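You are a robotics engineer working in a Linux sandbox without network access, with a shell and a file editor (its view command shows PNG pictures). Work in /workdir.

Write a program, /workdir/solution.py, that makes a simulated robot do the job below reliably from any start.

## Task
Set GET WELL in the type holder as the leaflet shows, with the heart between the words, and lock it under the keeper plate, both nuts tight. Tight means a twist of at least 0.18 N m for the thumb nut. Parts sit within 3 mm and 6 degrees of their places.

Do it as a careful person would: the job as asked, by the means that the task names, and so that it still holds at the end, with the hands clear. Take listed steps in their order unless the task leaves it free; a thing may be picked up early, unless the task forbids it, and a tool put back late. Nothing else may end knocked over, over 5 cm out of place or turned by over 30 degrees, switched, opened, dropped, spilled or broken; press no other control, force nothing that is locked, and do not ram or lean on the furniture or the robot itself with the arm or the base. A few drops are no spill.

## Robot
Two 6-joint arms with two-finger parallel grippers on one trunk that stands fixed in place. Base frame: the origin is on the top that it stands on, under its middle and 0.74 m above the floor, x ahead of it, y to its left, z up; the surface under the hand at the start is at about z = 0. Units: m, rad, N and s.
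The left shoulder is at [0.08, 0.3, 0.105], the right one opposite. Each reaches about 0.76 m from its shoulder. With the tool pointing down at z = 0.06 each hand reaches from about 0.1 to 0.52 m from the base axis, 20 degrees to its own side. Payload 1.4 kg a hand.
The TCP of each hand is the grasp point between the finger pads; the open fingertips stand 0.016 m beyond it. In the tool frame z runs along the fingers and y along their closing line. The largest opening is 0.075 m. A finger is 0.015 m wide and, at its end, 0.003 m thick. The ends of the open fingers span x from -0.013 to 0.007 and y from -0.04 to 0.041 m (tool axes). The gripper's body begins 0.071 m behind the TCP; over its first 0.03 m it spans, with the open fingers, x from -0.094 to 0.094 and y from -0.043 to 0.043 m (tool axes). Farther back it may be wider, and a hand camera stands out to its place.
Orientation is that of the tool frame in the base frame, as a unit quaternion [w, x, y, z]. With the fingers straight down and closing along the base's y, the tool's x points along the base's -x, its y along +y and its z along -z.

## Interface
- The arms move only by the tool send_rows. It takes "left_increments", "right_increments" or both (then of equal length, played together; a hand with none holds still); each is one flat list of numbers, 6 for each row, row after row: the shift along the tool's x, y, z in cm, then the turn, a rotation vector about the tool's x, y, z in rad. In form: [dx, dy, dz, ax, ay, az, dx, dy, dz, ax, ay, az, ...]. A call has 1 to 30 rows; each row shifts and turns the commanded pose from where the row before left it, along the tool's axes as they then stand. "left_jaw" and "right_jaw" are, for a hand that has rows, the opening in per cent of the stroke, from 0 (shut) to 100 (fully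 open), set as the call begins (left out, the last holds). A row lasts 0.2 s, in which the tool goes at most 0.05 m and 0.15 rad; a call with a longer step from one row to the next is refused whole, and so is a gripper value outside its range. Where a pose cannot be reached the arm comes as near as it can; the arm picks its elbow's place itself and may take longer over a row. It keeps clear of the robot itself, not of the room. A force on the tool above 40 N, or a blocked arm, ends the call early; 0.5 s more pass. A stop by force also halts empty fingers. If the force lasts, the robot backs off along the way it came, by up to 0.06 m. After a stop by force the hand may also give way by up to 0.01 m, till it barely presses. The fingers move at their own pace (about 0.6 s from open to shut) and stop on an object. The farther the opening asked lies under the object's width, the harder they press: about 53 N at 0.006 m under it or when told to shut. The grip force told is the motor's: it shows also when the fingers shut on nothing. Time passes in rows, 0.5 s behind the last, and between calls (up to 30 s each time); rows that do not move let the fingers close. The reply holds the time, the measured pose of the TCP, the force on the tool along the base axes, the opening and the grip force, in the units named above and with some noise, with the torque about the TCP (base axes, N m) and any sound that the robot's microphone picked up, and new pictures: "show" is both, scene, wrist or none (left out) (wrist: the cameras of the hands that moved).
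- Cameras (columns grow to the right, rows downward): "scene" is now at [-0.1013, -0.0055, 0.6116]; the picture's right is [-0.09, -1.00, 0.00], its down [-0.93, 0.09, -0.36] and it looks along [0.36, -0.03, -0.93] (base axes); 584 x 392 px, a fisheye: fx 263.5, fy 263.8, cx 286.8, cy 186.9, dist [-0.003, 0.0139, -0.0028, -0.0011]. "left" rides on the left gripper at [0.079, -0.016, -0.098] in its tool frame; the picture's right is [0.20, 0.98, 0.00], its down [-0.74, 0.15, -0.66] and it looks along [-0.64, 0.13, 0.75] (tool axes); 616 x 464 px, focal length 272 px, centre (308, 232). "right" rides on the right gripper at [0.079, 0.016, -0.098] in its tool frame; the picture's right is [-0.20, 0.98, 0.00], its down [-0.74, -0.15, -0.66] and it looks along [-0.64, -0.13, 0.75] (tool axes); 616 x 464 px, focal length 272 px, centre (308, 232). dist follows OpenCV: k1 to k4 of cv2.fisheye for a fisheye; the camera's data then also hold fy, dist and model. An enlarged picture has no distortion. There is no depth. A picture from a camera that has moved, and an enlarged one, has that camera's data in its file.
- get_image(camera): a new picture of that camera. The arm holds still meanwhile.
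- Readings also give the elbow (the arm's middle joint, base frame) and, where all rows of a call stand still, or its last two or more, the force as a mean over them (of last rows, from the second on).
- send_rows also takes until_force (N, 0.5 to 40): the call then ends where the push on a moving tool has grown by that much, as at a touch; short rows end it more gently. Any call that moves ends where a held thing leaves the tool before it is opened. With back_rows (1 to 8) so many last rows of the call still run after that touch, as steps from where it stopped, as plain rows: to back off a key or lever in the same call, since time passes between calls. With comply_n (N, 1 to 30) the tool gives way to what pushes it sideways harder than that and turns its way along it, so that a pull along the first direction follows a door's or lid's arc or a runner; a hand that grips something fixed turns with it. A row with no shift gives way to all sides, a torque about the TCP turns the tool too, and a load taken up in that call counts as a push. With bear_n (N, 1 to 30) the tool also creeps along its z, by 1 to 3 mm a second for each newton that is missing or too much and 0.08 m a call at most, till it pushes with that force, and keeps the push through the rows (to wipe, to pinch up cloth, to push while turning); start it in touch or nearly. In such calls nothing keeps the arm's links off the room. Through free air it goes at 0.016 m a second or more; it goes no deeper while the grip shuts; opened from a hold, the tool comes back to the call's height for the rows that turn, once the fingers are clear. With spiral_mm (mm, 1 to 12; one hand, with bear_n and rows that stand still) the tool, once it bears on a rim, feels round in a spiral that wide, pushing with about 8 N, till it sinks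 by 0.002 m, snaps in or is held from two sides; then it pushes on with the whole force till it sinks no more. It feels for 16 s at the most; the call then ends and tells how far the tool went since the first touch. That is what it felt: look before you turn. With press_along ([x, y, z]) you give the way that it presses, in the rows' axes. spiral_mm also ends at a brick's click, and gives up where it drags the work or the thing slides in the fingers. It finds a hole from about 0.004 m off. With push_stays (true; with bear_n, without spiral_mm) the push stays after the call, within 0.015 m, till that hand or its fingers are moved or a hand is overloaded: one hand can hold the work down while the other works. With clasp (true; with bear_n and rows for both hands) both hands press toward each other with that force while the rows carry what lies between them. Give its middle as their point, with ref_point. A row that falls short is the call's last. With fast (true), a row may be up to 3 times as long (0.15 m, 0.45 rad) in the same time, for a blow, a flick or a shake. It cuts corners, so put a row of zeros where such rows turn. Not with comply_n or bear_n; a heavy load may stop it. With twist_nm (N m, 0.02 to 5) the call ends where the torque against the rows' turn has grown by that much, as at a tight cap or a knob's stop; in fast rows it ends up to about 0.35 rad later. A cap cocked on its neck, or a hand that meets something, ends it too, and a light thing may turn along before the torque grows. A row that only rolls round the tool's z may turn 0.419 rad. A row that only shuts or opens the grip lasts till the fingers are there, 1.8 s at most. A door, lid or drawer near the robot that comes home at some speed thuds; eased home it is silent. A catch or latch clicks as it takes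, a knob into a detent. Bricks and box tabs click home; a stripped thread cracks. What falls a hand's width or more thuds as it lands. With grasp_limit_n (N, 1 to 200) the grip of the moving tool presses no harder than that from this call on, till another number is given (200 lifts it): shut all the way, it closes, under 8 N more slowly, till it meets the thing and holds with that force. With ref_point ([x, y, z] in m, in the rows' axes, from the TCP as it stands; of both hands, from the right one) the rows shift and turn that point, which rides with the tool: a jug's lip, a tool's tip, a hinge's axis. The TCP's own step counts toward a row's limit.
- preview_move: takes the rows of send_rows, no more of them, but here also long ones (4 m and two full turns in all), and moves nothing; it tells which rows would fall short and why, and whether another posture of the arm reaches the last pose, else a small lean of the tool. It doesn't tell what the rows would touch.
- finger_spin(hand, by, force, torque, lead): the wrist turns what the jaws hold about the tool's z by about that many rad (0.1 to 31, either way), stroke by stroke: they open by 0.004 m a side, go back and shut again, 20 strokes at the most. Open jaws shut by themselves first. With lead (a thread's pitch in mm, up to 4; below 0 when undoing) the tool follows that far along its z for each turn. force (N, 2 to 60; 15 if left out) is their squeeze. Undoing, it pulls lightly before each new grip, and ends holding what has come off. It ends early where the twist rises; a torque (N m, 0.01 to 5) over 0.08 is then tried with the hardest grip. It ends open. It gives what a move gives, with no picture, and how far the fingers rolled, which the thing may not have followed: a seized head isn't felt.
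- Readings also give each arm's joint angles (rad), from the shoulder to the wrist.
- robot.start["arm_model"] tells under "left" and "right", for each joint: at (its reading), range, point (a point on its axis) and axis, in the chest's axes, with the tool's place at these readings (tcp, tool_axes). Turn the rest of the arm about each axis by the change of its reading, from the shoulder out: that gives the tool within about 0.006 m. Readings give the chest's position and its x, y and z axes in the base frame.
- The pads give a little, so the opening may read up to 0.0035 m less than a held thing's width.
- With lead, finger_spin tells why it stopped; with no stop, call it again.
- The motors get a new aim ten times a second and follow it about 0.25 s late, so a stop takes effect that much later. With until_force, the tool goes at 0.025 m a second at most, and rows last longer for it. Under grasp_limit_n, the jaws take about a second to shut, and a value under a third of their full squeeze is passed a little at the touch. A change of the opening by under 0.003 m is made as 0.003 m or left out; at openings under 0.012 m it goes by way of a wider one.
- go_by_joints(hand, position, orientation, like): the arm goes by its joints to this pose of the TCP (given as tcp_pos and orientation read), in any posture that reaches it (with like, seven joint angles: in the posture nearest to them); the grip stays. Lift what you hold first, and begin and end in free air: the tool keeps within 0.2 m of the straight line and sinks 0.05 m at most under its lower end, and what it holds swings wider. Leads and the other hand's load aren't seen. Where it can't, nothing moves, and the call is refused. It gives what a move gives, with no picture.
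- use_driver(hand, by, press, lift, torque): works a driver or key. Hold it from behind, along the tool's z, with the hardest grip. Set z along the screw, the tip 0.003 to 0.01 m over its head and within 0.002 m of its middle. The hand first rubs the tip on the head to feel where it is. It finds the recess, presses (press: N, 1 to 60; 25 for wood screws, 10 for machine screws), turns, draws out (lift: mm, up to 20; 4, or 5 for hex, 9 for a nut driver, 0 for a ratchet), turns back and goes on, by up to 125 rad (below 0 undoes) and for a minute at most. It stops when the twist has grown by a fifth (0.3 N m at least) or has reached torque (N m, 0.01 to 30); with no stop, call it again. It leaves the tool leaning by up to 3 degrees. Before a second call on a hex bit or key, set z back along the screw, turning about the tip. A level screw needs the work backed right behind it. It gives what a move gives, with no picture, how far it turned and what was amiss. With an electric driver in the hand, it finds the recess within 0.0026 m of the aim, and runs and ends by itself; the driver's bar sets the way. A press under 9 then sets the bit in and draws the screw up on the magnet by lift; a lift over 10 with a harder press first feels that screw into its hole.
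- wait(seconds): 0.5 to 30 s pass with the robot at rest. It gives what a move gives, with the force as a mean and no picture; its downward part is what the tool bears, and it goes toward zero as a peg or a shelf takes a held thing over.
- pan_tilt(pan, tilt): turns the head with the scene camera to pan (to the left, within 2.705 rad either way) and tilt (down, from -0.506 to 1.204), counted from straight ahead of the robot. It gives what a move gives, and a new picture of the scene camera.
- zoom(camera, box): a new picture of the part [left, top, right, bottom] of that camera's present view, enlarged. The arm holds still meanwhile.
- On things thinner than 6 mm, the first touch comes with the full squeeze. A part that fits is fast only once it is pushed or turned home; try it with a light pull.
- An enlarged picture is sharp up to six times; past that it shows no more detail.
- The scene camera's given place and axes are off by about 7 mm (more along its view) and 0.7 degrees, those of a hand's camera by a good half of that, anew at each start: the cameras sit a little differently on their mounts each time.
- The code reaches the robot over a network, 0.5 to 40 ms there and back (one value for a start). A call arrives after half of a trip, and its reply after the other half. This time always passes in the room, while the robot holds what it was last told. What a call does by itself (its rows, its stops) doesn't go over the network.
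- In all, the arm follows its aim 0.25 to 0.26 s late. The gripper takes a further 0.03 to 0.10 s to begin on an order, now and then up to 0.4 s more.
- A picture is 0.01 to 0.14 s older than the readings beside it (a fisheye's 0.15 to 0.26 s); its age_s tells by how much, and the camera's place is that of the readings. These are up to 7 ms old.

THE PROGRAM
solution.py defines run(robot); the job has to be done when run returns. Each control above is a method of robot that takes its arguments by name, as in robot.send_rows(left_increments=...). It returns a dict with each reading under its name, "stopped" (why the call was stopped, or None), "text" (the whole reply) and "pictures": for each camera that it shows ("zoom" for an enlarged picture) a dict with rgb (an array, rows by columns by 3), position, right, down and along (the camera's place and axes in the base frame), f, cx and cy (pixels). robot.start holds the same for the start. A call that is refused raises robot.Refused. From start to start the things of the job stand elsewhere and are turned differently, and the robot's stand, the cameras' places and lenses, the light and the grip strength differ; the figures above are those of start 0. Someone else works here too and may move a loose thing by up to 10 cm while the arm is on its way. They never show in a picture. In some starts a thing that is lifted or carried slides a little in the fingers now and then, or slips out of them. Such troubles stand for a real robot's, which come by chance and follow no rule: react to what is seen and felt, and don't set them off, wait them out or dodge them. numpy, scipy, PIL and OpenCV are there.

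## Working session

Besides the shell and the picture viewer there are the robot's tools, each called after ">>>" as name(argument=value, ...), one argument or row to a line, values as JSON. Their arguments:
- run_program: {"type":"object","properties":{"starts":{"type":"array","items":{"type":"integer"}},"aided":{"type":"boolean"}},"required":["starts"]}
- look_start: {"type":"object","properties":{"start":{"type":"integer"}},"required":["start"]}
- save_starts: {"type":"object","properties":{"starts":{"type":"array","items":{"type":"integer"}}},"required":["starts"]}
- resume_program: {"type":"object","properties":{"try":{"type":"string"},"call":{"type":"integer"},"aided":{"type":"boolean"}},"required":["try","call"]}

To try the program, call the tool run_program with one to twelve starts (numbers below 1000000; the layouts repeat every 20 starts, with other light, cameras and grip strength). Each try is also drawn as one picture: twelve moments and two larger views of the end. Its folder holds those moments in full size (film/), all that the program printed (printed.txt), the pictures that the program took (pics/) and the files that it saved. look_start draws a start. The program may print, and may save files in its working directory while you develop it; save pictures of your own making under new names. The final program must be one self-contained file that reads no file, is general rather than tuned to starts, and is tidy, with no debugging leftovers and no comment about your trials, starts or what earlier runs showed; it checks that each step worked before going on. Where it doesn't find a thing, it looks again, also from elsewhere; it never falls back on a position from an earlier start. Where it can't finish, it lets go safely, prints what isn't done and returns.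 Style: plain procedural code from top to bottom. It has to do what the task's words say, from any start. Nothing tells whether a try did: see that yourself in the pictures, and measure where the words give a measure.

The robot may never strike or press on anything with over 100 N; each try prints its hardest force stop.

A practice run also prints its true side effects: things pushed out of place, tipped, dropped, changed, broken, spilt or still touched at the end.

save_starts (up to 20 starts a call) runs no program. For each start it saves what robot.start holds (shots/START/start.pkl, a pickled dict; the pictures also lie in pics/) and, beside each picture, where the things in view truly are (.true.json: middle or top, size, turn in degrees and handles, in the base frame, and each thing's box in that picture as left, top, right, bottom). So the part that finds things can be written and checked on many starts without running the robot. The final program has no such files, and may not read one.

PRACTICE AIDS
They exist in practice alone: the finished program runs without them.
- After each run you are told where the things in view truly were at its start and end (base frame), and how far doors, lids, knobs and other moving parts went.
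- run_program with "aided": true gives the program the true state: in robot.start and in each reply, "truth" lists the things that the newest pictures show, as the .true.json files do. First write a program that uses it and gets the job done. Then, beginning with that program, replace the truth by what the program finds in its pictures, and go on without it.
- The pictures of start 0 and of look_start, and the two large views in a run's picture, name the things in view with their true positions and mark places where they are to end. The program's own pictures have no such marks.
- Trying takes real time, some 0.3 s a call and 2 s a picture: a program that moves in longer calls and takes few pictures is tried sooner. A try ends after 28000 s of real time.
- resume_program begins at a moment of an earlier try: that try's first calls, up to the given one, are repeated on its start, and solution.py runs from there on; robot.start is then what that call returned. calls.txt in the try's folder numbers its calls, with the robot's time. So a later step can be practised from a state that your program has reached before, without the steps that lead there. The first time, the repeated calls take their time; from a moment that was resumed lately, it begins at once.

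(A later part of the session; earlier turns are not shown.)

```bash
cd /workdir; cat src/h_task.py
```

```text
# ---------------------------------------------------------------- picking up and laying down

PINCH_FRAME = turn(X * np.pi / 2)
LEAST_SCORES = {"block": 0.45, "nut": 0.35, "plate": 0.45}
RIMS = {"block": POCKET_DEPTH, "plate": STUD_TOP - PLATE_SEAT, "nut": STUD_TOP - NUT_SEAT - NUT_TRAVEL}
LIGHT_GRIP, FULL_GRIP = 13, 200


def nearest_turn(pose, turns, other):
    """The pose after that one of some turns which leaves it most like another."""
    return min((pose @ way for way in turns), key=lambda turned: length(difference(turned, other)[3:]))


def find_again(world, arm, thing, view):
    """Finds a thing exactly, and what lies about it; says whether it is near where it was taken to be."""
    kind, middle, hand = thing["kind"], middle_of(thing), hand_solids(arm)
    glance_at_holder(world, arm, view)
    known = landmarks(world, thing)
    if kind == "plate":
        found = [fit_plate(view, thing["pose"], hand + solids_of(known))]
    else:
        close = look_closely(arm, middle, 32 if thing["seen_by"] else 48)
        unmoved = fit_thing(close, kind, thing["pose"], [3, 3, 2, 0.03, 0.03, 0.05], 2.5, hand + solids_of(known))
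        found = one_each(things_in(close, hand, known, middle) + [{**unmoved, "merit": unmoved["merit"] - 0.05}])
    found = [other for other in found if other["kind"] == kind and is_clear(other) and length(middle_of(other) - middle) < 45]
    if not found:
        return False
    best = min(found, key=lambda other: length(middle_of(other) - middle) + 15 * (other["sign"] != thing["sign"]))
    best["pose"] = nearest_turn(best["pose"], ALIKE["plate" if kind == "block" and not best["sign"] else kind], thing["pose"])
    if not best["sign"] and length(difference(best["pose"], thing["pose"])[3:]) < 0.25:
        best.update(sign=thing["sign"], match=thing["match"])
    thing.update(best, seen_by=arm["name"])
    for other in besides(loose(world, kind), thing):
        if length(middle_of(other) - middle_of(thing)) < 14:
            forget(world, other)
    look_about(world, arm, view, middle_of(thing), 90)
    return True


def view_of(arm, thing):
    """A picture from the hand's camera that shows the whole of a thing, as large as may be."""
    return look(arm) if thing["kind"] == "plate" else look_closely(arm, middle_of(thing), 30)


def fit_load(arm, view, others=()):
    """Finds how the load sits between the fingers, where it may have slid and turned; says whether it is seen."""
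    load, frame = arm["load"], tool_now(arm) @ PINCH_FRAME
    view = {**view, "pose": inverse(frame) @ view["pose"]}
    others = [apply(inverse(frame), corners) for corners in [*hand_solids(arm), *others]]
    shape, pose = SHAPES[load["kind"]], inverse(PINCH_FRAME) @ load["held"]
    spread = [2, 2, 0.5, 0.015, 0.015 if load["kind"] != "nut" else 1e-3, 0.05]
    fit = fit_edges(view, shape, pose, spread, 1.5, others)
    if fit[1] < 0.8 * load["score"]:
        angles = np.arange(-6, 7) * (1.5 if load["kind"] == "plate" else 5) * DEGREE
        spread = [8, 8, 0.5, 0.015, 0.015, 0.3]
        fit = max(fit, search_edges(view, shape, pose, spread, lattice(1.0, 9, 9, 0), angles, others, 8), key=lambda f: f[1])
    load["seen_held"] = fit[1] > LEAST_SCORES[load["kind"]]
    if load["seen_held"]:
        load.update(held=PINCH_FRAME @ fit[0], pose=frame @ fit[0], score=fit[1])
    return load["seen_held"]


def holds(arm):
    return arm["load"] is not None and gap_now(arm) > 8


def carry(arm):
    """Checks that the load is still in the hand, and notes where it is."""
    if not holds(arm):
        raise RuntimeError(f"the {arm['load']['kind']} has left the fingers")
    arm["load"]["pose"] = tool_now(arm) @ arm["load"]["held"]


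def shut_on(arm, width, force):
    """Shuts the fingers on a thing of a width; opens them again if they find something else."""
    opening = gap_now(arm)
    if abs(set_gap(arm, 0, grasp_limit_n=force) - width + 1.5) > 4:
        set_gap(arm, opening)
        raise RuntimeError("the fingers have missed their hold")


def pick_up(world, arm, thing, grip, play):
    """Takes hold of a thing from the hover above it, and lifts it. Till that has worked, the grip counts as failed."""
    arm["failed"].append(thing["pose"] @ grip["tool"])
    move_to(arm, hover_over(thing["pose"] @ grip["tool"]) @ shift(Z * 15), 2.0, gap=grip["width"] + 2 * play)
    for back in (14, 0):
        move_to(arm, thing["pose"] @ grip["tool"] @ shift(-Z * back), 1.5 if back else 1.0)
        spread = [3, 3, 1.5, 0.015, 0.015, 1e-3 if thing["kind"] == "nut" else 0.04]
        view = view_of(arm, thing)
        others = hand_solids(arm) + solids_of(landmarks(world, thing))
        pose, score = fit_edges(view, SHAPES[thing["kind"]], thing["pose"], spread, 2.5, others)
        if score < LEAST_SCORES[thing["kind"]]:
            raise RuntimeError(f"the {thing['kind']} is no longer under the hand")
        thing["pose"] = pose
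    if farthest(tool_now(arm), thing["pose"] @ grip["tool"], HAND_POINTS[:, None].mean(0)) > 1.5:
        move_to(arm, thing["pose"] @ grip["tool"], 1.0)
    off = inverse(grip["tool"]) @ inverse(thing["pose"]) @ tool_now(arm)
    held = inverse(grip["tool"] @ shift(off[:3, 3] * [1, 0, 1]) @ turn(turn_of(off) * Y))
    shut_on(arm, grip["width"], FULL_GRIP)
    arm["failed"].pop()
    arm["load"] = thing
    thing.update(held=held, width=grip["width"], grip=grip, score=1.0, seen_held=False, taken=True, misses=0, looks=0, rounds=0)
    follow(arm, line(tool_now(arm), shift(Z * 35) @ tool_now(arm) @ shift(-Z * 5)))
    carry(arm)
    fit_load(arm, view_of(arm, thing))


def let_go(arm):
    """Opens the fingers just clear of the load and draws the hand back."""
    load = arm["load"]
    carry(arm)
    set_gap(arm, load["width"] + 2 * PLAY - 4)
    arm["load"] = None
    follow(arm, line(tool_now(arm), hover_over(tool_now(arm))))


def is_bare(arm, spot):
    """Looks whether there is nothing but the mat about a spot."""
    view, ground = look(arm), lattice(4, 24, 24, 0) + spot
    ground = ground[~hidden(view, ground, hand_solids(arm) + solids_of([arm["load"]])) & in_picture(view, project(view, ground))]
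    return len(ground) == 0 or sample(mat_mask(view).astype(np.float32), project(view, ground)[None]).mean() > 0.85


def lay_down(world, arm, seat):
    """Lays the load on a free spot of the mat. Till that has worked, the spot counts as taken."""
    load = arm["load"]
    pose, spots = choose_spot(world, arm, seat), world["spots"]
    spot = np.r_[apply(pose, MIDDLES[load["kind"]])[:2], MAT_TOP]
    world["spots"] = [other for other in spots if length(other - spot) > 45]
    travel(arm, shift(Z * HOVER) @ pose @ inverse(load["held"]))
    carry(arm)
    if not is_bare(arm, spot):
        raise RuntimeError("something lies on the spot that seemed free")
    _, laid, _ = laying(load["kind"], load["held"])
    fit_load(arm, view_of(arm, load))
    _, relaid, resting = laying(load["kind"], load["held"])
    tool = pose @ inverse(laid) @ relaid @ inverse(load["held"])
    if joint_room(arm, tool) < 0 or farthest(shift(Z * HOVER) @ tool, tool_now(arm), HAND_BODY) > 40:
        world["spots"] = spots
        raise RuntimeError(f"the {load['kind']} has turned in the fingers")
    move_to(arm, shift(Z * 5) @ tool, 2.0)
    press_to(arm, shift(-Z * 1.5) @ tool)
    let_go(arm)
    load.update(pose=pose @ inverse(laid) @ resting, seen_by=None, merit=2.0)
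    world["spots"] = spots


# ---------------------------------------------------------------- seating a thing in the holder

def well_held(load):
    """Whether the load is seen to sit in the fingers nearly as one of the grips for seating has it."""
    if not load["seen_held"] or not any(load["grip"] is grip for grip in SETTING_GRIPS[load["kind"]]):
        return False
    off = inverse(load["grip"]["tool"]) @ inverse(load["held"]) @ shift(Z * FINGERTIP)
    slid, turned = off[:3, 3] - Z * FINGERTIP, abs(turn_of(off)[1])
    most = {"block": (4.5, 3.5, 0.2), "plate": (12, 2.5, 0.2), "nut": (2.0, 3.0, 0.06)}[load["kind"]]
    return abs(slid[0]) < most[0] and abs(slid[2]) < most[1] and turned < most[2]


def telling_points(kind):
    """The points of a thing that have to meet their places."""
    return {"block": box(8, 13, 0, 0)[::2], "plate": np.outer(STUD_XS, X), "nut": drum(3, 0, 10, 4)}[kind]


def sight(world, arm, seat, reach):
    """Finds the holder and the load in one picture; gives the way of the load's telling points to their places."""
    load = arm["load"]
    carry(arm)
    view = look(arm)
    carry(arm)
    seen = fit_holder(world, arm, view, reach) or fit_holder(world, arm, view, 12)
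    if seen and load["kind"] != "plate":
        view = look_closely(arm, (apply(world["holder"]["pose"] @ seat, Z * RIMS[load["kind"]]) + middle_of(load)) / 2, 42)
        seen = fit_holder(world, arm, view, 1.0)
    if not seen:
        world["holder"]["seen_by"] = None
        raise RuntimeError("the type holder is not where it was")
    if not fit_load(arm, view, holder_solids(world)):
        raise RuntimeError(f"the {load['kind']} is not to be seen between the fingers")
    points = telling_points(load["kind"])
    return apply(world["holder"]["pose"] @ seat, points) - apply(load["pose"], points)


def line_up(world, arm, seat):
    """Brings the load over its seat, clear of all that stands beside it."""
    load = arm["load"]
    for first in (True, False):
        tool = shift(Z * (RIMS[load["kind"]] + 25)) @ world["holder"]["pose"] @ seat @ inverse(load["held"])
        if farthest(tool_now(arm), tool, HAND_POINTS) > 40:
            travel(arm, tool)
        else:
            move_to(arm, tool, 2.0)
        if length(sight(world, arm, seat, 8 if first else 2.5)[:, :2]).max() < 4:
            break


def press_home(world, arm, seat):
    """Lowers the load to its rim, each time aiming off by what it missed before, till it goes in; then presses it down."""
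    load, place, errors = arm["load"], world["holder"]["pose"] @ seat, arm["errors"]
    rim_height = RIMS[load["kind"]]
    for count in range(14):
        if not well_held(load):
            raise RuntimeError(f"the {load['kind']} has slid in the fingers")
        held, aim = load["held"], rim_height + (-5 if count else 3)
        come_down(arm, shift(Z * aim) @ place @ inverse(held), rim_height + 7 - aim)
        height = -sight(world, arm, seat, 2.5)[:, 2].min()
        miss = difference(shift(Z * aim) @ world["holder"]["pose"] @ seat, tool_now(arm) @ held)
        arm["errors"] = errors
        if height < rim_height - 2.3:
            break
        place = nudged(place, miss * ([0.6, 0.6, 0, 0, 0, 0.6] if count else 0.9))
    else:
        raise RuntimeError(f"the {load['kind']} does not find its place")
    press_to(arm, shift(-Z * 3) @ place @ inverse(load["held"]))
    if height > 3.5 and -sight(world, arm, seat, 2.5)[:, 2].min() > 3.5:
        raise RuntimeError(f"the {load['kind']} does not go home")


def sits_right(world, arm, thing, seat):
    """Looks whether a thing that has been let go sits in its seat, and a block the right way round."""
    kind, view = thing["kind"], look(arm)
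    fit_holder(world, arm, view, 2.5)
    if kind != "plate":
        view = look_closely(arm, apply(world["holder"]["pose"] @ seat, MIDDLES[kind]), 42)
        fit_holder(world, arm, view, 1.0)
    place = world["holder"]["pose"] @ seat
    spread = [0.4, 0.4, 3, 0.05, 0.05, 1e-3 if kind == "nut" else 0.02]
    pose, score = fit_edges(view, SHAPES[kind], place, spread, 1.5, hand_solids(arm) + holder_solids(world, thing))
    sign, match, turned = read_sign(view, pose) if kind == "block" else (None, 0.0, pose)
    thing["pose"] = turned if match > 0.85 else pose
    misread = match > 0.85 and sign != thing["sign"]
    return score > LEAST_SCORES[kind] and not misread and farthest(thing["pose"], place, telling_points(kind)) < 3


def settle(world, arm, thing, seat):
    """Counts a thing as seated if it is seen to sit right; says whether it does."""
    if sits_right(world, arm, thing, seat):
        thing.update(seat=seat.copy(), pose=world["holder"]["pose"] @ seat)
    return thing["seat"] is not None


def set_in(world, arm, seat):
    """Seats the load in the holder and lets go of it; a nut gets its first turn on the thread."""
    load = arm["load"]
    load["misses"] += 1
    line_up(world, arm, seat)
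    press_home(world, arm, seat)
    try:
        if load["kind"] == "nut":
            turn_nut(world, arm, seat, inverse(load["held"]))
    finally:
        let_go(arm)
    if not settle(world, arm, load, seat):
        raise RuntimeError(f"the {load['kind']} does not sit right")


def check_block(world, block):
    """Looks once more at a block of the finished row."""
    seat = block["seat"]
    _, arm, grip = setting_grips(world, "block", seat)[0]
    make_way(world, arm)
    travel(arm, hover_over(world["holder"]["pose"] @ seat @ grip["tool"]), gap=STROKE)
    if not sits_right(world, arm, block, seat):
        block["seat"] = None


# ---------------------------------------------------------------- tightening a nut

ON_NUT = SETTING_GRIPS["nut"][0]["tool"]
SNUG_TWIST, FULL_TWIST = 0.16, 0.37  # N m as read, with the wrist's friction


def twist_now(arm):
    return arm["reading"][arm["name"] + "_ft_torque"][2]


def rolls_to(arm, end, step):
    start = polar(arm, tool_now(arm))[5]
    return np.linspace(start, end, int(abs(end - start) / step) + 2)[1:]


def turn_nut(world, arm, seat, on_nut):
    """Turns a nut clockwise as far as the wrist goes, bearing on it lightly; says whether it has become stiff."""
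    try:
        follow(arm, stroke(world, arm, seat @ shift(-Z * 1.5), on_nut, rolls_to(arm, -SWEEP, 0.115)),
               learn=False, twist_nm=0.22)
    except RuntimeError as stop:
        if "torque" not in str(stop):
            raise
        return True
    return twist_now(arm) > SNUG_TWIST


def draw_tight(world, arm, seat):
    """Turns a snug nut on in small steps; says whether its twist has reached the full measure."""
    twists = [0.0]
    for tool in stroke(world, arm, seat, ON_NUT, rolls_to(arm, -SWEEP, 0.04)[:25]):
        follow(arm, [tool], learn=False, rest=2)
        twists.append(twist_now(arm))
        if np.mean(twists[-2:]) > FULL_TWIST:
            return True
    return False


def tighten(world, nut):
    """Runs a nut down its stud with a light grip that slips when it is snug, then draws it tight with a firm one."""
    seat, snug = nut["seat"], nut["rounds"] > 0
    _, arm, grip = setting_grips(world, "nut", seat)[0]
    wide = grip["width"] + 2 * PLAY
    make_way(world, arm)
    travel(arm, hover_over(*stroke(world, arm, seat, ON_NUT, [SWEEP])), gap=wide)
    for _ in range(24):
        if not sits_right(world, arm, nut, seat):
            nut["seat"], world["holder"]["seen_by"] = None if seat[2, 3] > NUT_SEAT + 3.5 else seat, None
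            raise RuntimeError("the nut is not to be seen on its stud")
        seat[2, 3] = apply(inverse(world["holder"]["pose"]), nut["pose"][:3, 3])[2]
        snug = snug and seat[2, 3] < NUT_SEAT + 1.5
        move_to(arm, *stroke(world, arm, seat, ON_NUT, [SWEEP]), 1.8)
        shut_on(arm, grip["width"], FULL_GRIP if snug else LIGHT_GRIP)
        tight = snug and draw_tight(world, arm, seat)
        snug = snug or turn_nut(world, arm, seat, ON_NUT)
        set_gap(arm, wide)
        if tight:
            return back_off(arm)
        if not arm["in_step"]:
            get_in_step(arm)
        follow(arm, stroke(world, arm, seat @ shift(Z * 1.5), ON_NUT, rolls_to(arm, SWEEP, 0.115)), learn=False)
    raise LookupError("the nut does not get tight")


# ---------------------------------------------------------------- fetching the wanted thing

def is_wanted(world, thing, sign):
    """Whether a thing is to be picked up: for its sign, to stand it up and read that, or to clear the holder."""
    to_be_read = thing["sign"] is None and thing["taken"] and tilt_of(thing["pose"]) > 0.5
    return thing["sign"] == sign or to_be_read or is_on_holder(world, thing)


def candidates(world, kind, sign, seat):
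    """The loose things that are, or may turn out to be, the wanted one; the likeliest first."""
    place, ranks = (world["holder"]["pose"] @ seat)[:3, 3], []
    for thing in loose(world, kind):
        unread = (thing["match"] < 0.85 and not thing["seen_by"]) or (thing["sign"] is None and tilt_of(thing["pose"]) < 0.5)
        if is_wanted(world, thing, sign) and thing["looks"] < 8:
            ranks.append((length(middle_of(thing) - place) + 1000 * (is_doubtful(thing) - thing["taken"]), thing))
        elif unread and thing["looks"] < 3:
            ranks.append((5000 + thing["match"], thing))
    return [thing for _, thing in cheapest_first(ranks)]


def search(world):
    """Searches the table, step by step and ever more widely. In the end any block whose sign doesn't show may be stood up."""
    yield survey(world)
    yield scan(world, SCAN_PLACES[:2])
    yield look_round(world, middle_of(world["holder"]))
    yield scan(world, SCAN_PLACES[2:])
    for thing in loose(world, "block"):
        thing.update(taken=thing["taken"] or thing["sign"] is None, looks=0)
    yield


def study(world, thing):
    """Looks at a thing and its neighbours from well above; forgets it if it isn't there."""
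    middle, seen = middle_of(thing), False
    arm = nearest_arm(world, middle)
    for other in loose(world, "block") + loose(world, "nut"):
        if other is not thing and length(middle_of(other) - middle) < 45 and thing["seen_by"]:
            other.update(seen_by=None, merit=0.0)
    for view in lookouts(world, arm, middle):
        seen = find_again(world, arm, thing, view) or seen
        if seen and (thing["kind"] != "block" or thing["sign"]):
            break
    if not seen:
        forget(world, thing)


def fetch(world, kind, sign, seat):
    """Finds the wanted thing and picks it up, unless it is found to sit in its seat."""
    searches = search(world)
    for _ in range(30):
        while not candidates(world, kind, sign, seat):
            if next(searches, "over") == "over":
                raise LookupError(f"the {kind} is not to be found within reach")
        thing = candidates(world, kind, sign, seat)[0]
        thing["looks"] += 1
        known = is_wanted(world, thing, sign) and not is_doubtful(thing)
        way = choose_grip(world, thing, seat if thing["sign"] == sign else None) if known else None
        if way is None:
            study(world, thing)
            continue
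        arm, grip, play = way
        hover, planned_for = hover_over(thing["pose"] @ grip["tool"]), thing["sign"]
        if farthest(tool_now(arm), hover, HAND_POINTS) < 25:
            move_to(arm, hover, 4.0, gap=STROKE)
        else:
            travel(arm, hover, gap=STROKE)
        view = look(arm)
        if not find_again(world, arm, thing, view):
            look_about(world, arm, view)
            study(world, thing)
            continue
        place = nearest_turn(world["holder"]["pose"] @ seat, ALIKE[kind], thing["pose"])
        if thing["sign"] == sign and farthest(thing["pose"], place, telling_points(kind)) < 5:
            if settle(world, arm, thing, inverse(world["holder"]["pose"]) @ place):
                return
        as_planned = thing["sign"] == planned_for and farthest(hover_over(thing["pose"] @ grip["tool"]), hover, HAND_POINTS) < 15
        if as_planned and is_wanted(world, thing, sign) and picking_effort(world, arm, thing, thing["pose"], grip, play) < np.inf:
            return pick_up(world, arm, thing, grip, play)
    raise RuntimeError(f"no hand gets hold of the {kind}")


def bring(world, kind, sign, seat):
    """Takes a thing to its seat, or to a free spot from where it can be seated."""
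    if not any(arm["load"] for arm in world["arms"].values()):
        fetch(world, kind, sign, seat)
    for arm in [arm for arm in world["arms"].values() if arm["load"]]:
        load = arm["load"]
        make_way(world, arm)
        cost, turned = best_seating(world, arm, kind, seat, inverse(load["held"]))
        if load["sign"] == sign and cost < np.inf and well_held(load) and load["misses"] < 3:
            set_in(world, arm, turned)
        else:
            lay_down(world, arm, seat)


# ---------------------------------------------------------------- the job

def back_off(arm):
    """Draws the hand up into free air, and makes its commanded pose known again if it isn't."""
    if not arm["in_step"]:
        arm["command"] = read_pose(arm["reading"], arm["name"])
    tool = tool_now(arm)
    if tool[2, 3] < 80:
        follow(arm, line(tool, shift(Z * 25) @ tool @ shift(-Z * 20)), learn=False)
    if not arm["in_step"]:
        get_in_step(arm)


def free_hands(world):
    """After a mishap: notes a thing that has left the fingers, opens the empty hands a little and draws all back."""
    for arm in world["arms"].values():
        load = arm["load"]
        if load is not None and not holds(arm):
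            world["fallen"], arm["load"] = {**load, "pose": tool_now(arm) @ load["held"]}, None
            forget(world, load)
        if not arm["parked"]:
            if arm["load"] is None:
                set_gap(arm, gap_now(arm) + 10)
            back_off(arm)


def look_for_fallen(world):
    """Looks about the place over which a thing has left the fingers, till one of its kind turns up there."""
    fallen, before = world["fallen"], list(world["things"])
    point = np.r_[middle_of(fallen)[:2], 20]
    arm = nearest_arm(world, point)
    for view in lookouts(world, arm, point) if fallen["kind"] != "plate" else ():
        look_about(world, arm, view)
        new = [thing for thing in loose(world, fallen["kind"]) if thing["seen_by"] and not any(thing is old for old in before)]
        if new:
            min(new, key=lambda thing: length(middle_of(thing) - point))["taken"] = True
            break
    world["fallen"] = None


def get_ready(world):
    """Calibrates the arms and finds the holder, as far as that is still to be done."""
    for arm in world["arms"].values():
        if not arm["in_step"]:
            get_in_step(arm)
    for arm in world["arms"].values():
        if arm["grid"] is None:
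            make_way(world, arm)
            calibrate(arm)
    if not world["holder"]["seen_by"]:
        survey(world)


def steps():
    """What the leaflet asks for, in its order: a name, the kind of thing, its sign, its seat and how often it is then gone over."""
    blocks = [(f"the {sign} in pocket {k + 1}", "block", sign, shift([x, 0, -POCKET_DEPTH]))
              for k, (sign, x) in enumerate(zip(ROW, POCKET_XS))]
    left, right = [(f"the {side} nut", "nut", None, shift([x, 0, NUT_SEAT + NUT_TRAVEL]))
                   for side, x in zip(("left", "right"), STUD_XS)]
    plate = ("the keeper plate", "plate", None, shift(Z * PLATE_SEAT))
    return [(*block, rounds) for rounds in (0, 1) for block in blocks] + [(*plate, 0), (*left, 1), (*right, 1), (*left, 2)]


def sitting(world, kind, seat):
    """The thing that has been set in a seat, or None."""
    return next((thing for thing in seated(world) if thing["kind"] == kind and abs(thing["seat"][0, 3] - seat[0, 3]) < 1), None)


def steps_left(world):
    things = [(step, sitting(world, step[1], step[3])) for step in steps()]
    return [step for step, thing in things if thing is None or thing["rounds"] < step[4]]


def do_step(world, kind, sign, seat):
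    """Brings a thing on toward its seat; one that sits there is gone over: a block is checked, a nut tightened."""
    thing = sitting(world, kind, seat)
    if thing is None:
        return bring(world, kind, sign, seat)
    if kind == "nut":
        tighten(world, thing)
    else:
        check_block(world, thing)
    thing["rounds"] += 1


def work(world):
    """Does the steps in their order, and tries again after a mishap."""
    tries, trouble = {}, False
    while steps_left(world):
        name, kind, sign, seat, _ = steps_left(world)[0]
        tries[name] = tries.get(name, 0) + 1
        if tries[name] > 24:
            raise LookupError(f"{name} takes too many tries")
        try:
            if trouble:
                free_hands(world)
            trouble = False
            get_ready(world)
            if world["fallen"]:
                look_for_fallen(world)
            do_step(world, kind, sign, seat)
        except (RuntimeError, world["robot"].Refused) as mishap:
            trouble = True
            print(f"Trying {name} again, as {mishap}.")


def leave(world):
    """Lays down what a hand still holds, and parks both arms."""
    for _ in range(4):
        try:
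            free_hands(world)
            for arm in [arm for arm in world["arms"].values() if arm["load"]]:
                lay_down(world, arm, None)
            return make_way(world)
        except (RuntimeError, world["robot"].Refused) as mishap:
            print(f"Trying to clear the hands again, as {mishap}.")


def run(robot):
    holder = make_thing("holder", np.eye(4))
    world = {"robot": robot, "arms": {name: make_arm(robot, name) for name in ("left", "right")},
             "holder": holder, "things": [holder], "fallen": None}
    try:
        work(world)
        print("GET WELL is set, with the heart between the words, and both nuts are tight.")
    except LookupError as trouble:
        print(f"Not done: {', '.join(dict.fromkeys(step[0] for step in steps_left(world)))}; {trouble}.")
    leave(world)
```

```bash
cd /workdir; cat src/f_survey.py src/g_plan.py
```

```text
# ---------------------------------------------------------------- keeping track of the things
#
# A thing has a kind, a pose and perhaps a sign. "seat" is its pose in the holder once it has been set there,
# "seen_by" the arm whose camera last saw it from near, and "taken" marks one that a hand has already held.

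SCAN_PLACES = [("right", (-0.75, 270, 165, 0.3, 0, -0.5)), ("right", (-1.55, 270, 165, 0.3, 0, 0.5)),
               ("right", (0.3, 270, 165, 0.3, 0, 0)), ("right", (-0.35, 340, 170, 0, 0, 0)),
               ("right", (0.9, 320, 170, 0, 0, 0)), ("left", (-0.3, 300, 170, 0.1, 0, 0))]


def make_thing(kind, pose):
    return {"kind": kind, "pose": pose, "sign": None, "match": 0.0, "merit": 0.0,
            "seat": None, "seen_by": None, "taken": False, "looks": 0, "rounds": 0}


def loose(world, kind):
    return [thing for thing in world["things"] if thing["kind"] == kind and thing["seat"] is None]


def seated(world):
    return [thing for thing in world["things"] if thing["seat"] is not None]


def besides(things, thing):
    return [other for other in things if other is not thing]


def forget(world, thing):
    world["things"] = besides(world["things"], thing)


def landmarks(world, but=None):
    """The things that hide others and are no loose blocks or nuts."""
    return besides([thing for thing in world["things"] if thing["seat"] is not None or thing["kind"] in ("holder", "plate")], but)


def holder_solids(world, but=None):
    """The holder's body and all that sits in it."""
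    return solids_of([world["holder"]])[:1] + solids_of(besides(seated(world), but))


def move_holder(world, pose):
    """Notes the holder's pose, and that of all that sits in it."""
    world["holder"]["pose"] = pose
    for thing in seated(world):
        thing["pose"] = pose @ thing["seat"]


def is_on_holder(world, thing):
    return (np.abs(apply(inverse(world["holder"]["pose"]), middle_of(thing))[:2]) < [128, 40]).all()


def is_clear(sighting):
    return sighting["score"] > 0.55 and sighting["merit"] > 1.5


def note(world, sighting, arm=None):
    """Notes a sighting of a block or a nut, from afar or by an arm from near; it renews what is known of the same thing."""
    kind, middle, seen_by = sighting["kind"], middle_of(sighting), arm["name"] if arm and is_clear(sighting) else None
    if middle[0] > 590 or (is_on_holder(world, sighting) and sighting["merit"] < 1.6 and not seen_by):
        return
    for thing in sorted(world["things"], key=lambda thing: length(middle_of(thing) - middle)):
        distinct = thing["seat"] is not None or (seen_by and thing["seen_by"] == seen_by) or thing["sign"] != sighting["sign"]
        if thing["kind"] == kind and length(middle_of(thing) - middle) < (14 if distinct else 24):
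            if thing["seat"] is None and (seen_by or (not thing["seen_by"] and sighting["merit"] > thing["merit"])):
                thing.update(sighting, seen_by=seen_by)
            return
    world["things"].append({**make_thing(kind, sighting["pose"]), **sighting, "seen_by": seen_by})


def make_way(world, arm=None):
    """Parks every arm but the one that is to work."""
    for other in world["arms"].values():
        if other is not arm and not other["parked"]:
            park(other)


def nearest_arm(world, point):
    return min(world["arms"].values(), key=lambda arm: length(point - arm["base"]) + 150 * (arm["name"] == "left"))


def lookouts(world, arm, point):
    """Takes the hand to where its camera looks steeply down on a point, from one side after the other."""
    swing = np.arctan2(*(point - arm["base"])[1::-1])
    make_way(world, arm)
    for roll in (0, 1.5, -1.5):
        axes = [turn(Z * swing) @ turn(Y * lean) @ turn(Z * roll) @ DOWNWARD for lean in np.arange(0, -0.8, -0.1)]
        tools = [shift(point) @ way @ shift(-Z * 105) for way in axes]
        tools = [tool for tool in tools if joint_room(arm, tool) > 0.05 and polar(arm, tool)[1] > 140]
        if tools and clear_of_itself(arm, route(arm, tool_now(arm), tools[0])):
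            travel(arm, tools[0], gap=STROKE)
            yield look(arm)


def fit_holder(world, arm, view, reach):
    """Finds the holder in a picture within a reach of where it was; says whether it is there."""
    holder, others = world["holder"], hand_solids(arm)
    others += solids_of([thing for thing in world["things"] if thing["seat"] is not None or thing is arm["load"]])
    spread, reach = [3, 3, 1, 0.005, 0.005, 0.02], reach if holder["seen_by"] == arm["name"] else max(reach, 18)
    if reach > 5:
        pose, score = search_edges(view, HOLDER, holder["pose"], [20, 20, 1.5, 0.006, 0.006, 0.05],
                                   lattice(2.5, reach, reach, 0), np.arange(-2, 3) * DEGREE, others, 4)
        pockets_off = [pose @ shift(X * count * POCKET_PITCH) for count in (-2, -1, 1, 2)]
        rival = max(fit_edges(view, HOLDER, other, spread, 1.5, others)[1] for other in pockets_off)
    else:
        (pose, score), rival = fit_edges(view, HOLDER, holder["pose"], spread, reach, others), 0
    seen = score > max(0.5, rival - 0.05)
    if seen:
        holder["seen_by"] = arm["name"]
        move_holder(world, pose)
    return seen


def find_holder(world):
    """Finds the holder exactly, from where a hand camera sees the whole of it."""
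    middle = middle_of(world["holder"])
    arm = nearest_arm(world, middle)
    make_way(world, arm)
    swing = np.arctan2(*(middle - arm["base"])[1::-1])
    travel(arm, from_polar(arm, [swing, min(length(middle - arm["base"]) + 55, 380), 150, -0.15, 0, -swing]))
    views = itertools.chain([look(arm)], lookouts(world, arm, middle))
    if not any(fit_holder(world, arm, view, 30) for view in views):
        raise RuntimeError("the type holder is not where the scene camera shows it")


def scene_views(world):
    """Enlarged pictures from the scene camera that together take in the whole table."""
    make_way(world)
    whole = world["robot"].pan_tilt(pan=0.0, tilt=1.1)["pictures"]["scene"]
    views = []
    for x, y in itertools.product((110, 390), (-560, -330, -100, 110, 300)):
        ray = apply(inverse(camera_pose(whole)), [x, y, 10])
        pixel = np.array([whole["cx"], whole["cy"]]) + whole["f"] * np.arctan2(length(ray[:2]), ray[2]) * unit(ray[:2])
        reply = world["robot"].zoom(camera="scene", box=np.round(np.r_[pixel - 56, pixel + 56]).astype(int).tolist())
        views.append(make_view(reply["pictures"]["zoom"]))
    return views


def survey(world):
    """Notes all that the scene camera shows, and the free spots of the mat. The holder tells how far that camera is off."""
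    views, holder = scene_views(world), world["holder"]
    shown = find_holder_and_plate(views)
    if not holder["seen_by"]:
        if "holder" not in shown:
            raise RuntimeError("the type holder is not to be seen")
        move_holder(world, shown["holder"])
        find_holder(world)
        world["scene_shift"] = shift((holder["pose"] - shown["holder"])[:3, 3] * [1, 1, 0])
    if "plate" in shown and not any(thing["kind"] == "plate" for thing in world["things"]):
        world["things"].append(make_thing("plate", world["scene_shift"] @ shown["plate"]))
    views = [{**view, "pose": world["scene_shift"] @ view["pose"]} for view in views]
    for view in views:
        for sighting in things_in(view, known=seated(world)):
            note(world, sighting)
    top = top_view(views, MAT_TOP)
    room = cv2.distanceTransform(np.pad(mat_mask(top), 1).astype(np.uint8), cv2.DIST_L2, 5)[1:-1, 1:-1] * MAP_STEP
    world["spots"] = list(on_level(top, np.argwhere(room[::8, ::8] > 42)[:, ::-1] * 8.0, MAT_TOP))


def glance_at_holder(world, arm, view):
    """Renews the holder's pose from a picture, if that shows it from near."""
    middle = middle_of(world["holder"])
    if in_picture(view, project(view, middle)) and length(middle - view["pose"][:3, 3]) < 280:
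        fit_holder(world, arm, view, 3)


def look_about(world, arm, view, point=None, reach=np.inf):
    """Looks closely at the patches in the hand camera's view that it hasn't yet accounted for: at all, or those about a point."""
    hand, eye, spots = hand_solids(arm), view["pose"][:3, 3], []
    glance_at_holder(world, arm, view)
    for kind in ("block", "nut"):
        known = [thing for thing in world["things"] if thing["seat"] is not None or thing["seen_by"] == arm["name"]]
        covering = solids_of([thing for thing in known if thing["kind"] in (kind, "block")])
        for pixels in patches(view, kind, hand + covering):
            spot = on_level(view, pixels.mean(0), 17)
            new = all(length(spot - other) > 15 for other in spots)
            if new and length(spot - eye) < 380 and (point is None or length(spot - point) < reach):
                spots.append(spot)
                for sighting in things_in(look_closely(arm, spot, 45), hand, landmarks(world), spot):
                    note(world, sighting, arm)


def look_round(world, point):
    """Looks about a point from all sides."""
    arm = nearest_arm(world, point)
    for view in lookouts(world, arm, point):
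        look_about(world, arm, view)


def scan(world, places):
    """Looks about from above with the hand cameras, where the scene camera may be kept from seeing."""
    for name, place in places:
        arm = world["arms"][name]
        make_way(world, arm)
        travel(arm, from_polar(arm, place), gap=STROKE)
        look_about(world, arm, look(arm))


# ---------------------------------------------------------------- choosing grips and places

MOST_LEAN, HOVER, SWEEP = 38 * DEGREE, 45.0, 1.75
PLAY, CRAMPED_PLAY = 7.0, 3.5
ALIKE = {"block": [np.eye(4)], "plate": [np.eye(4), turn(Z * np.pi)],
         "nut": [turn(Z * angle) for angle in np.arange(0, 360, 30) * DEGREE]}
LEANS = np.arange(-180, 180) * DEGREE
LEANING = np.array([DOWNWARD @ turn(Y * lean) for lean in LEANS])
BODY_POINTS = np.array(list(itertools.product(np.linspace(-94, 94, 11), np.linspace(-60, 60, 7), (-71, -101))))


def on_floor(kind, pose):
    """The pose shifted so that the thing touches the level zero, with its middle over the origin."""
    return shift(-np.r_[apply(pose, MIDDLES[kind])[:2], apply(pose, CORNERS[kind])[:, 2].min()]) @ pose


def laying(kind, held):
    """How to lay a held thing down as upright as may be: the cost, its pose when let go and the pose it tips into."""
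    poses, each = LEANING @ held, np.arange(len(LEANS))
    heights = -(poses[:, 2, :3] @ (CORNERS[kind] - MIDDLES[kind]).T).min(1)
    ends = (each + np.argmin([np.roll(heights, 1), heights, np.roll(heights, -1)], 0) - 1) % len(each)
    for _ in range(8):
        ends = ends[ends]
    falls, tilts = np.abs(wrap(LEANS[ends] - LEANS)), np.arccos(np.clip(poses[ends, 2, 2], -1, 1))
    costs = 5 * tilts + 1.5 * falls + 8 * np.maximum(falls - 0.3, 0) + 0.5 * np.abs(LEANS)
    best = np.where(np.abs(LEANS) <= MOST_LEAN, costs, np.inf).argmin()
    return costs[best], on_floor(kind, poses[best]), on_floor(kind, poses[ends[best]])


def make_grip(kind, width, tip, spin, lean, cost=0.0, depth=0.0):
    """A way to hold a thing: the tool comes from above, spun by a rotation vector and leaning about its closing line."""
    tool = shift(tip) @ turn(spin * DEGREE) @ turn(X * np.pi) @ turn(Y * lean * DEGREE) @ shift(Z * (depth - FINGERTIP))
    return {"tool": tool, "width": width, "cost": cost, "relay": 6 + laying(kind, inverse(tool))[0]}


# With the first grips a thing can be set in its place; the others serve to lay it ready for those.
SETTING_GRIPS = {
    "block": [make_grip("block", 18, (2.5 * np.cos(spin * DEGREE), 0, 15.3), Z * spin, lean, abs(lean) / 10 + spin / 180)
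              for spin, lean in ((0, 0), (0, -12), (180, 0), (180, -12), (180, 12))],
    "plate": [make_grip("plate", 40, (ahead, 0, low), Z * 0, lean, abs(lean) / 10 + abs(ahead - 38) / 10 + low + 2.5)
              for ahead in (38, 0) for low in (-2.5, 1.0) for lean in (0, -15, 15)],
    "nut": [make_grip("nut", 28, (0, 0, 8.5), Z * 0, 0)]}
FETCHING_GRIPS = {
    "block": [make_grip("block", 18, (0, 0, 15 + abs(lean) / 12), Z * spin, lean) for spin in (0, 180) for lean in range(-36, 37, 6)]
    + [make_grip("block", 26, (0, 0, 8.5), Z * spin, lean, 0.3, 2) for spin in (0, 180) for lean in range(48, 313, 6)]
    + [make_grip("block", 16, (0, 0, 12), Z * spin, lean, 0.1, 3) for spin in (90, -90) for lean in range(0, 360, 6)]
    + [make_grip("block", 25, (0, 0, 12.8), X * spin, lean, 1.5, 2) for spin in (90, -90) for lean in range(0, 360, 15)],
    "plate": [make_grip("plate", 40, (ahead, 0, low), Z * 0, lean, abs(ahead) / 30 + low / 2 + 1.25)
              for ahead in range(-60, 61, 30) for low in (-2.5, 1.0, 2.5) for lean in range(-30, 31, 15)],
    "nut": [make_grip("nut", 28, (0, 0, 13.5), Z * 0, lean, (4.5 - depth) / 2, depth)
            for depth in (4.5, 0.5) for lean in range(0, 360, 9)]}


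def hand_outline(gap):
    """Points on the fingers, the gripper's body and the camera, in the tool's frame."""
    levels = ((16, -6, 3), (10, -12, 3.5), (4, -17, 5), (-8, -26, 7), (-25, -37, 14), (-50, -50, 28))
    fingers = [(x, side * (gap / 2 + y), z) for z, back, thick in levels for x in np.linspace(back, 6, 5)
               for y in (0, thick) for side in (-1, 1)]
    return np.vstack([fingers, HAND_BODY, box(15, 35, -115, -75) + X * 80])


def clearance(points, things):
    """The least distance of the points from the things."""
    least = np.inf
    for thing in things:
        local = apply(inverse(thing["pose"]), points)
        for corners in SHAPES[thing["kind"]]["solids"]:
            least = min(least, length(local - np.clip(local, corners.min(0), corners.max(0))).min())
    return least


def hover_over(tool):
    return tool @ shift(-Z * HOVER)


def lean_of(tool):
    return np.pi - tilt_of(tool)


def is_doubtful(thing):
    return not thing["seen_by"] and thing["merit"] < 1.6


def obstacles(world, thing):
    return [other for other in besides(world["things"], thing) if other["kind"] in ("holder", "plate") or not is_doubtful(other)]


def effort(arm, tool, gap, things, least_free=1.5):
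    """How awkward it is to bring the hand to a pose between the things; infinite where it can't be done."""
    room = min(joint_room(arm, tool), joint_room(arm, hover_over(tool)))
    if lean_of(tool) > MOST_LEAN + 0.1 or room < 0.02:
        return np.inf
    points, body = apply(tool, hand_outline(gap)), apply(tool, BODY_POINTS)
    from_base, from_pole = length((points - arm["base"])[:, :2]).min(), length(points[:, :2]).min()
    forearm_from_pole = length(np.linspace(arm["base"], apply(tool, -TOOL_OFFSET), 16)[:, :2]).min()
    near = [thing for thing in things if length(middle_of(thing) - tool[:3, 3]) < (290 if thing["kind"] in ("holder", "plate") else 180)]
    free = min(clearance(np.vstack([points, points - 15 * tool[:3, 2]]), near), body[:, 2].min() - MAT_TOP - 4,
               clearance(body, near) - 9 if body[:, 2].min() < 75 else np.inf)
    if free < least_free or from_base < 55 or from_pole < 45 or forearm_from_pole < 28 or polar(arm, tool)[1] < 110:
        return np.inf
    failures = sum(farthest(tool, other, HAND_BODY) < 22 for other in arm["failed"])
    return (lean_of(tool) ** 2 * 4 + max(0.3 - room, 0) * 8 + max(8 - free, 0) * 0.4 + 2.5 * failures
            + max(110 - min(from_base, from_pole), 0) * 0.03 + max(70 - forearm_from_pole, 0) * 0.15)


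def picking_effort(world, arm, thing, pose, grip, play=PLAY):
    """The effort to take a thing at a pose with a grip and so much play on either side, with the fingertips off the floor."""
    tool = pose @ grip["tool"]
    if lean_of(tool) > MOST_LEAN + 0.1:
        return np.inf
    floor = apply(pose, CORNERS[thing["kind"]])[:, 2].min()
    tips = apply(tool, box(6, grip["width"] / 2 + play, FINGERTIP, FINGERTIP))
    if tips[:, 2].min() < min(floor, MAT_TOP) - 1:
        return np.inf
    return grip["cost"] + effort(arm, tool, grip["width"] + 2 * play, obstacles(world, thing), 1.5 if play == PLAY else 0.3)


def rolled_to(world, arm, seat, on_nut, roll):
    """A nut's seat, turned about the stud till the wrist that holds the nut so stands at a roll."""
    for _ in range(6):
        seat = seat @ turn(Z * wrap(roll - polar(arm, world["holder"]["pose"] @ seat @ on_nut)[5]))
    return seat


def stroke(world, arm, seat, on_nut, rolls):
    """The tool's poses that turn a nut on its stud through the wrist's rolls."""
    return [world["holder"]["pose"] @ rolled_to(world, arm, seat, on_nut, roll) @ on_nut for roll in rolls]


def best_seating(world, arm, kind, seat, on_thing):
    """The least effort to seat a thing that the tool holds so, and the seat turned to suit."""
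    seats = [seat @ alike for alike in ALIKE[kind]]
    if kind == "nut":
        seats = [rolled_to(world, arm, seat, on_thing, 1.3)]
        if min(joint_room(arm, tool) for tool in stroke(world, arm, seat, on_thing, np.linspace(-SWEEP, SWEEP, 7))) < 0.08:
            return np.inf, seat
    return min(((effort(arm, world["holder"]["pose"] @ way @ on_thing, 30, []), way) for way in seats), key=lambda way: way[0])


def cheapest_first(ways):
    return sorted((way for way in ways if way[0] < np.inf), key=lambda way: way[0])


def setting_grips(world, kind, seat):
    """The arms and grips with which a thing can be seated, each with its cost."""
    ways = cheapest_first((best_seating(world, arm, kind, seat, grip["tool"])[0] + 12 * (name == "left" and kind != "nut"), arm, grip)
                          for name, arm in world["arms"].items() for grip in SETTING_GRIPS[kind])
    if not ways:
        raise RuntimeError(f"no hand reaches the place for the {kind}")
    return ways


def all_grips(world, kind, seat):
    """The arms and grips to take a thing with, each with its cost; without a seat only those to lay it down again."""
    setting = [] if seat is None else setting_grips(world, kind, seat)
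    ahead = setting[0][0] if setting else 0
    return cheapest_first(setting + [(ahead + grip["relay"] + 3 * (name == "left"), arm, grip)
                                     for name, arm in world["arms"].items() for grip in FETCHING_GRIPS[kind]])


def ways_to_take(world, thing, pose, grips, play, margin):
    """The ways to take a thing at a pose, each as cost, arm, grip and the thing's pose, up to a margin above the cheapest."""
    ways, least = [], np.inf
    for (cost, arm, grip), alike in itertools.product(grips, ALIKE[thing["kind"]]):
        if cost > least + margin:
            break
        ways.append((cost + picking_effort(world, arm, thing, pose @ alike, grip, play), arm, grip, pose @ alike))
        least = min(least, ways[-1][0])
    return cheapest_first(ways)


def can_get_to(arm, tool):
    return clear_of_itself(arm, route(arm, tool_now(arm), hover_over(tool)) + [tool])


def choose_grip(world, thing, seat):
    """The arm, the grip and its play to pick a thing up with, or None; turns a symmetrical thing's pose to suit."""
    centred = all_grips(world, thing["kind"], seat)
    off_centre = [(cost, arm, {**grip, "tool": grip["tool"] @ shift(X * aside)}) for cost, arm, grip in centred for aside in (-5, 5)]
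    for grips, play in ((centred, PLAY), (centred, CRAMPED_PLAY), (off_centre, CRAMPED_PLAY)):
        ways = []
        for cost, arm, grip, pose in ways_to_take(world, thing, thing["pose"], grips, play, 10):
            away = np.abs(polar(arm, pose @ grip["tool"]) - polar(arm, tool_now(arm)))[3:].sum()
            ways.append((cost + 0.3 * away + arm["parked"], arm, grip, pose))
        for _, arm, grip, pose in cheapest_first(ways)[:25]:
            make_way(world, arm)
            if can_get_to(arm, pose @ grip["tool"]):
                thing["pose"] = pose
                return arm, grip, play
    return None


def choose_spot(world, arm, seat):
    """A pose on a free part of the mat in which to let go of the arm's load, from where it is best taken on to its seat."""
    load = arm["load"]
    kind, others, (_, laid, resting) = load["kind"], besides(world["things"], load), laying(load["kind"], load["held"])
    grips, here = all_grips(world, kind, seat), load["pose"][:3, 3]
    spots = sorted(world["spots"], key=lambda spot: 0.15 * length(spot - here)
                   + max(abs(length(spot - hand["base"]) - 290) for hand in (arm, grips[0][1])))
    spots, ways = [spot for spot in spots if clearance(spot[None] + Z * 12, others) > 35], []
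    for some in (spots[:60:4], spots[60:300:12]):
        for spot, angle in itertools.product(some, np.arange(0, 360, 30) * DEGREE):
            ground = standing(*spot, angle)
            cost = effort(arm, ground @ laid @ inverse(load["held"]), load["width"] + 2 * PLAY, others)
            if cost < np.inf and clearance(apply(ground @ laid, CORNERS[kind]), others) > 15:
                onward = ways_to_take(world, load, ground @ resting, grips, PLAY, -1)
                ways.append((cost + 0.004 * length(spot - here) + (onward[0][0] - grips[0][0] if onward else 50), ground @ laid))
        if ways and min(way[0] for way in ways) < (8 if tilt_of(resting) < 0.5 else 22):
            break
    for _, pose in cheapest_first(ways)[:12]:
        if can_get_to(arm, pose @ inverse(load["held"])):
            return pose
    raise RuntimeError(f"there is no free spot to lay a {kind} down")
```

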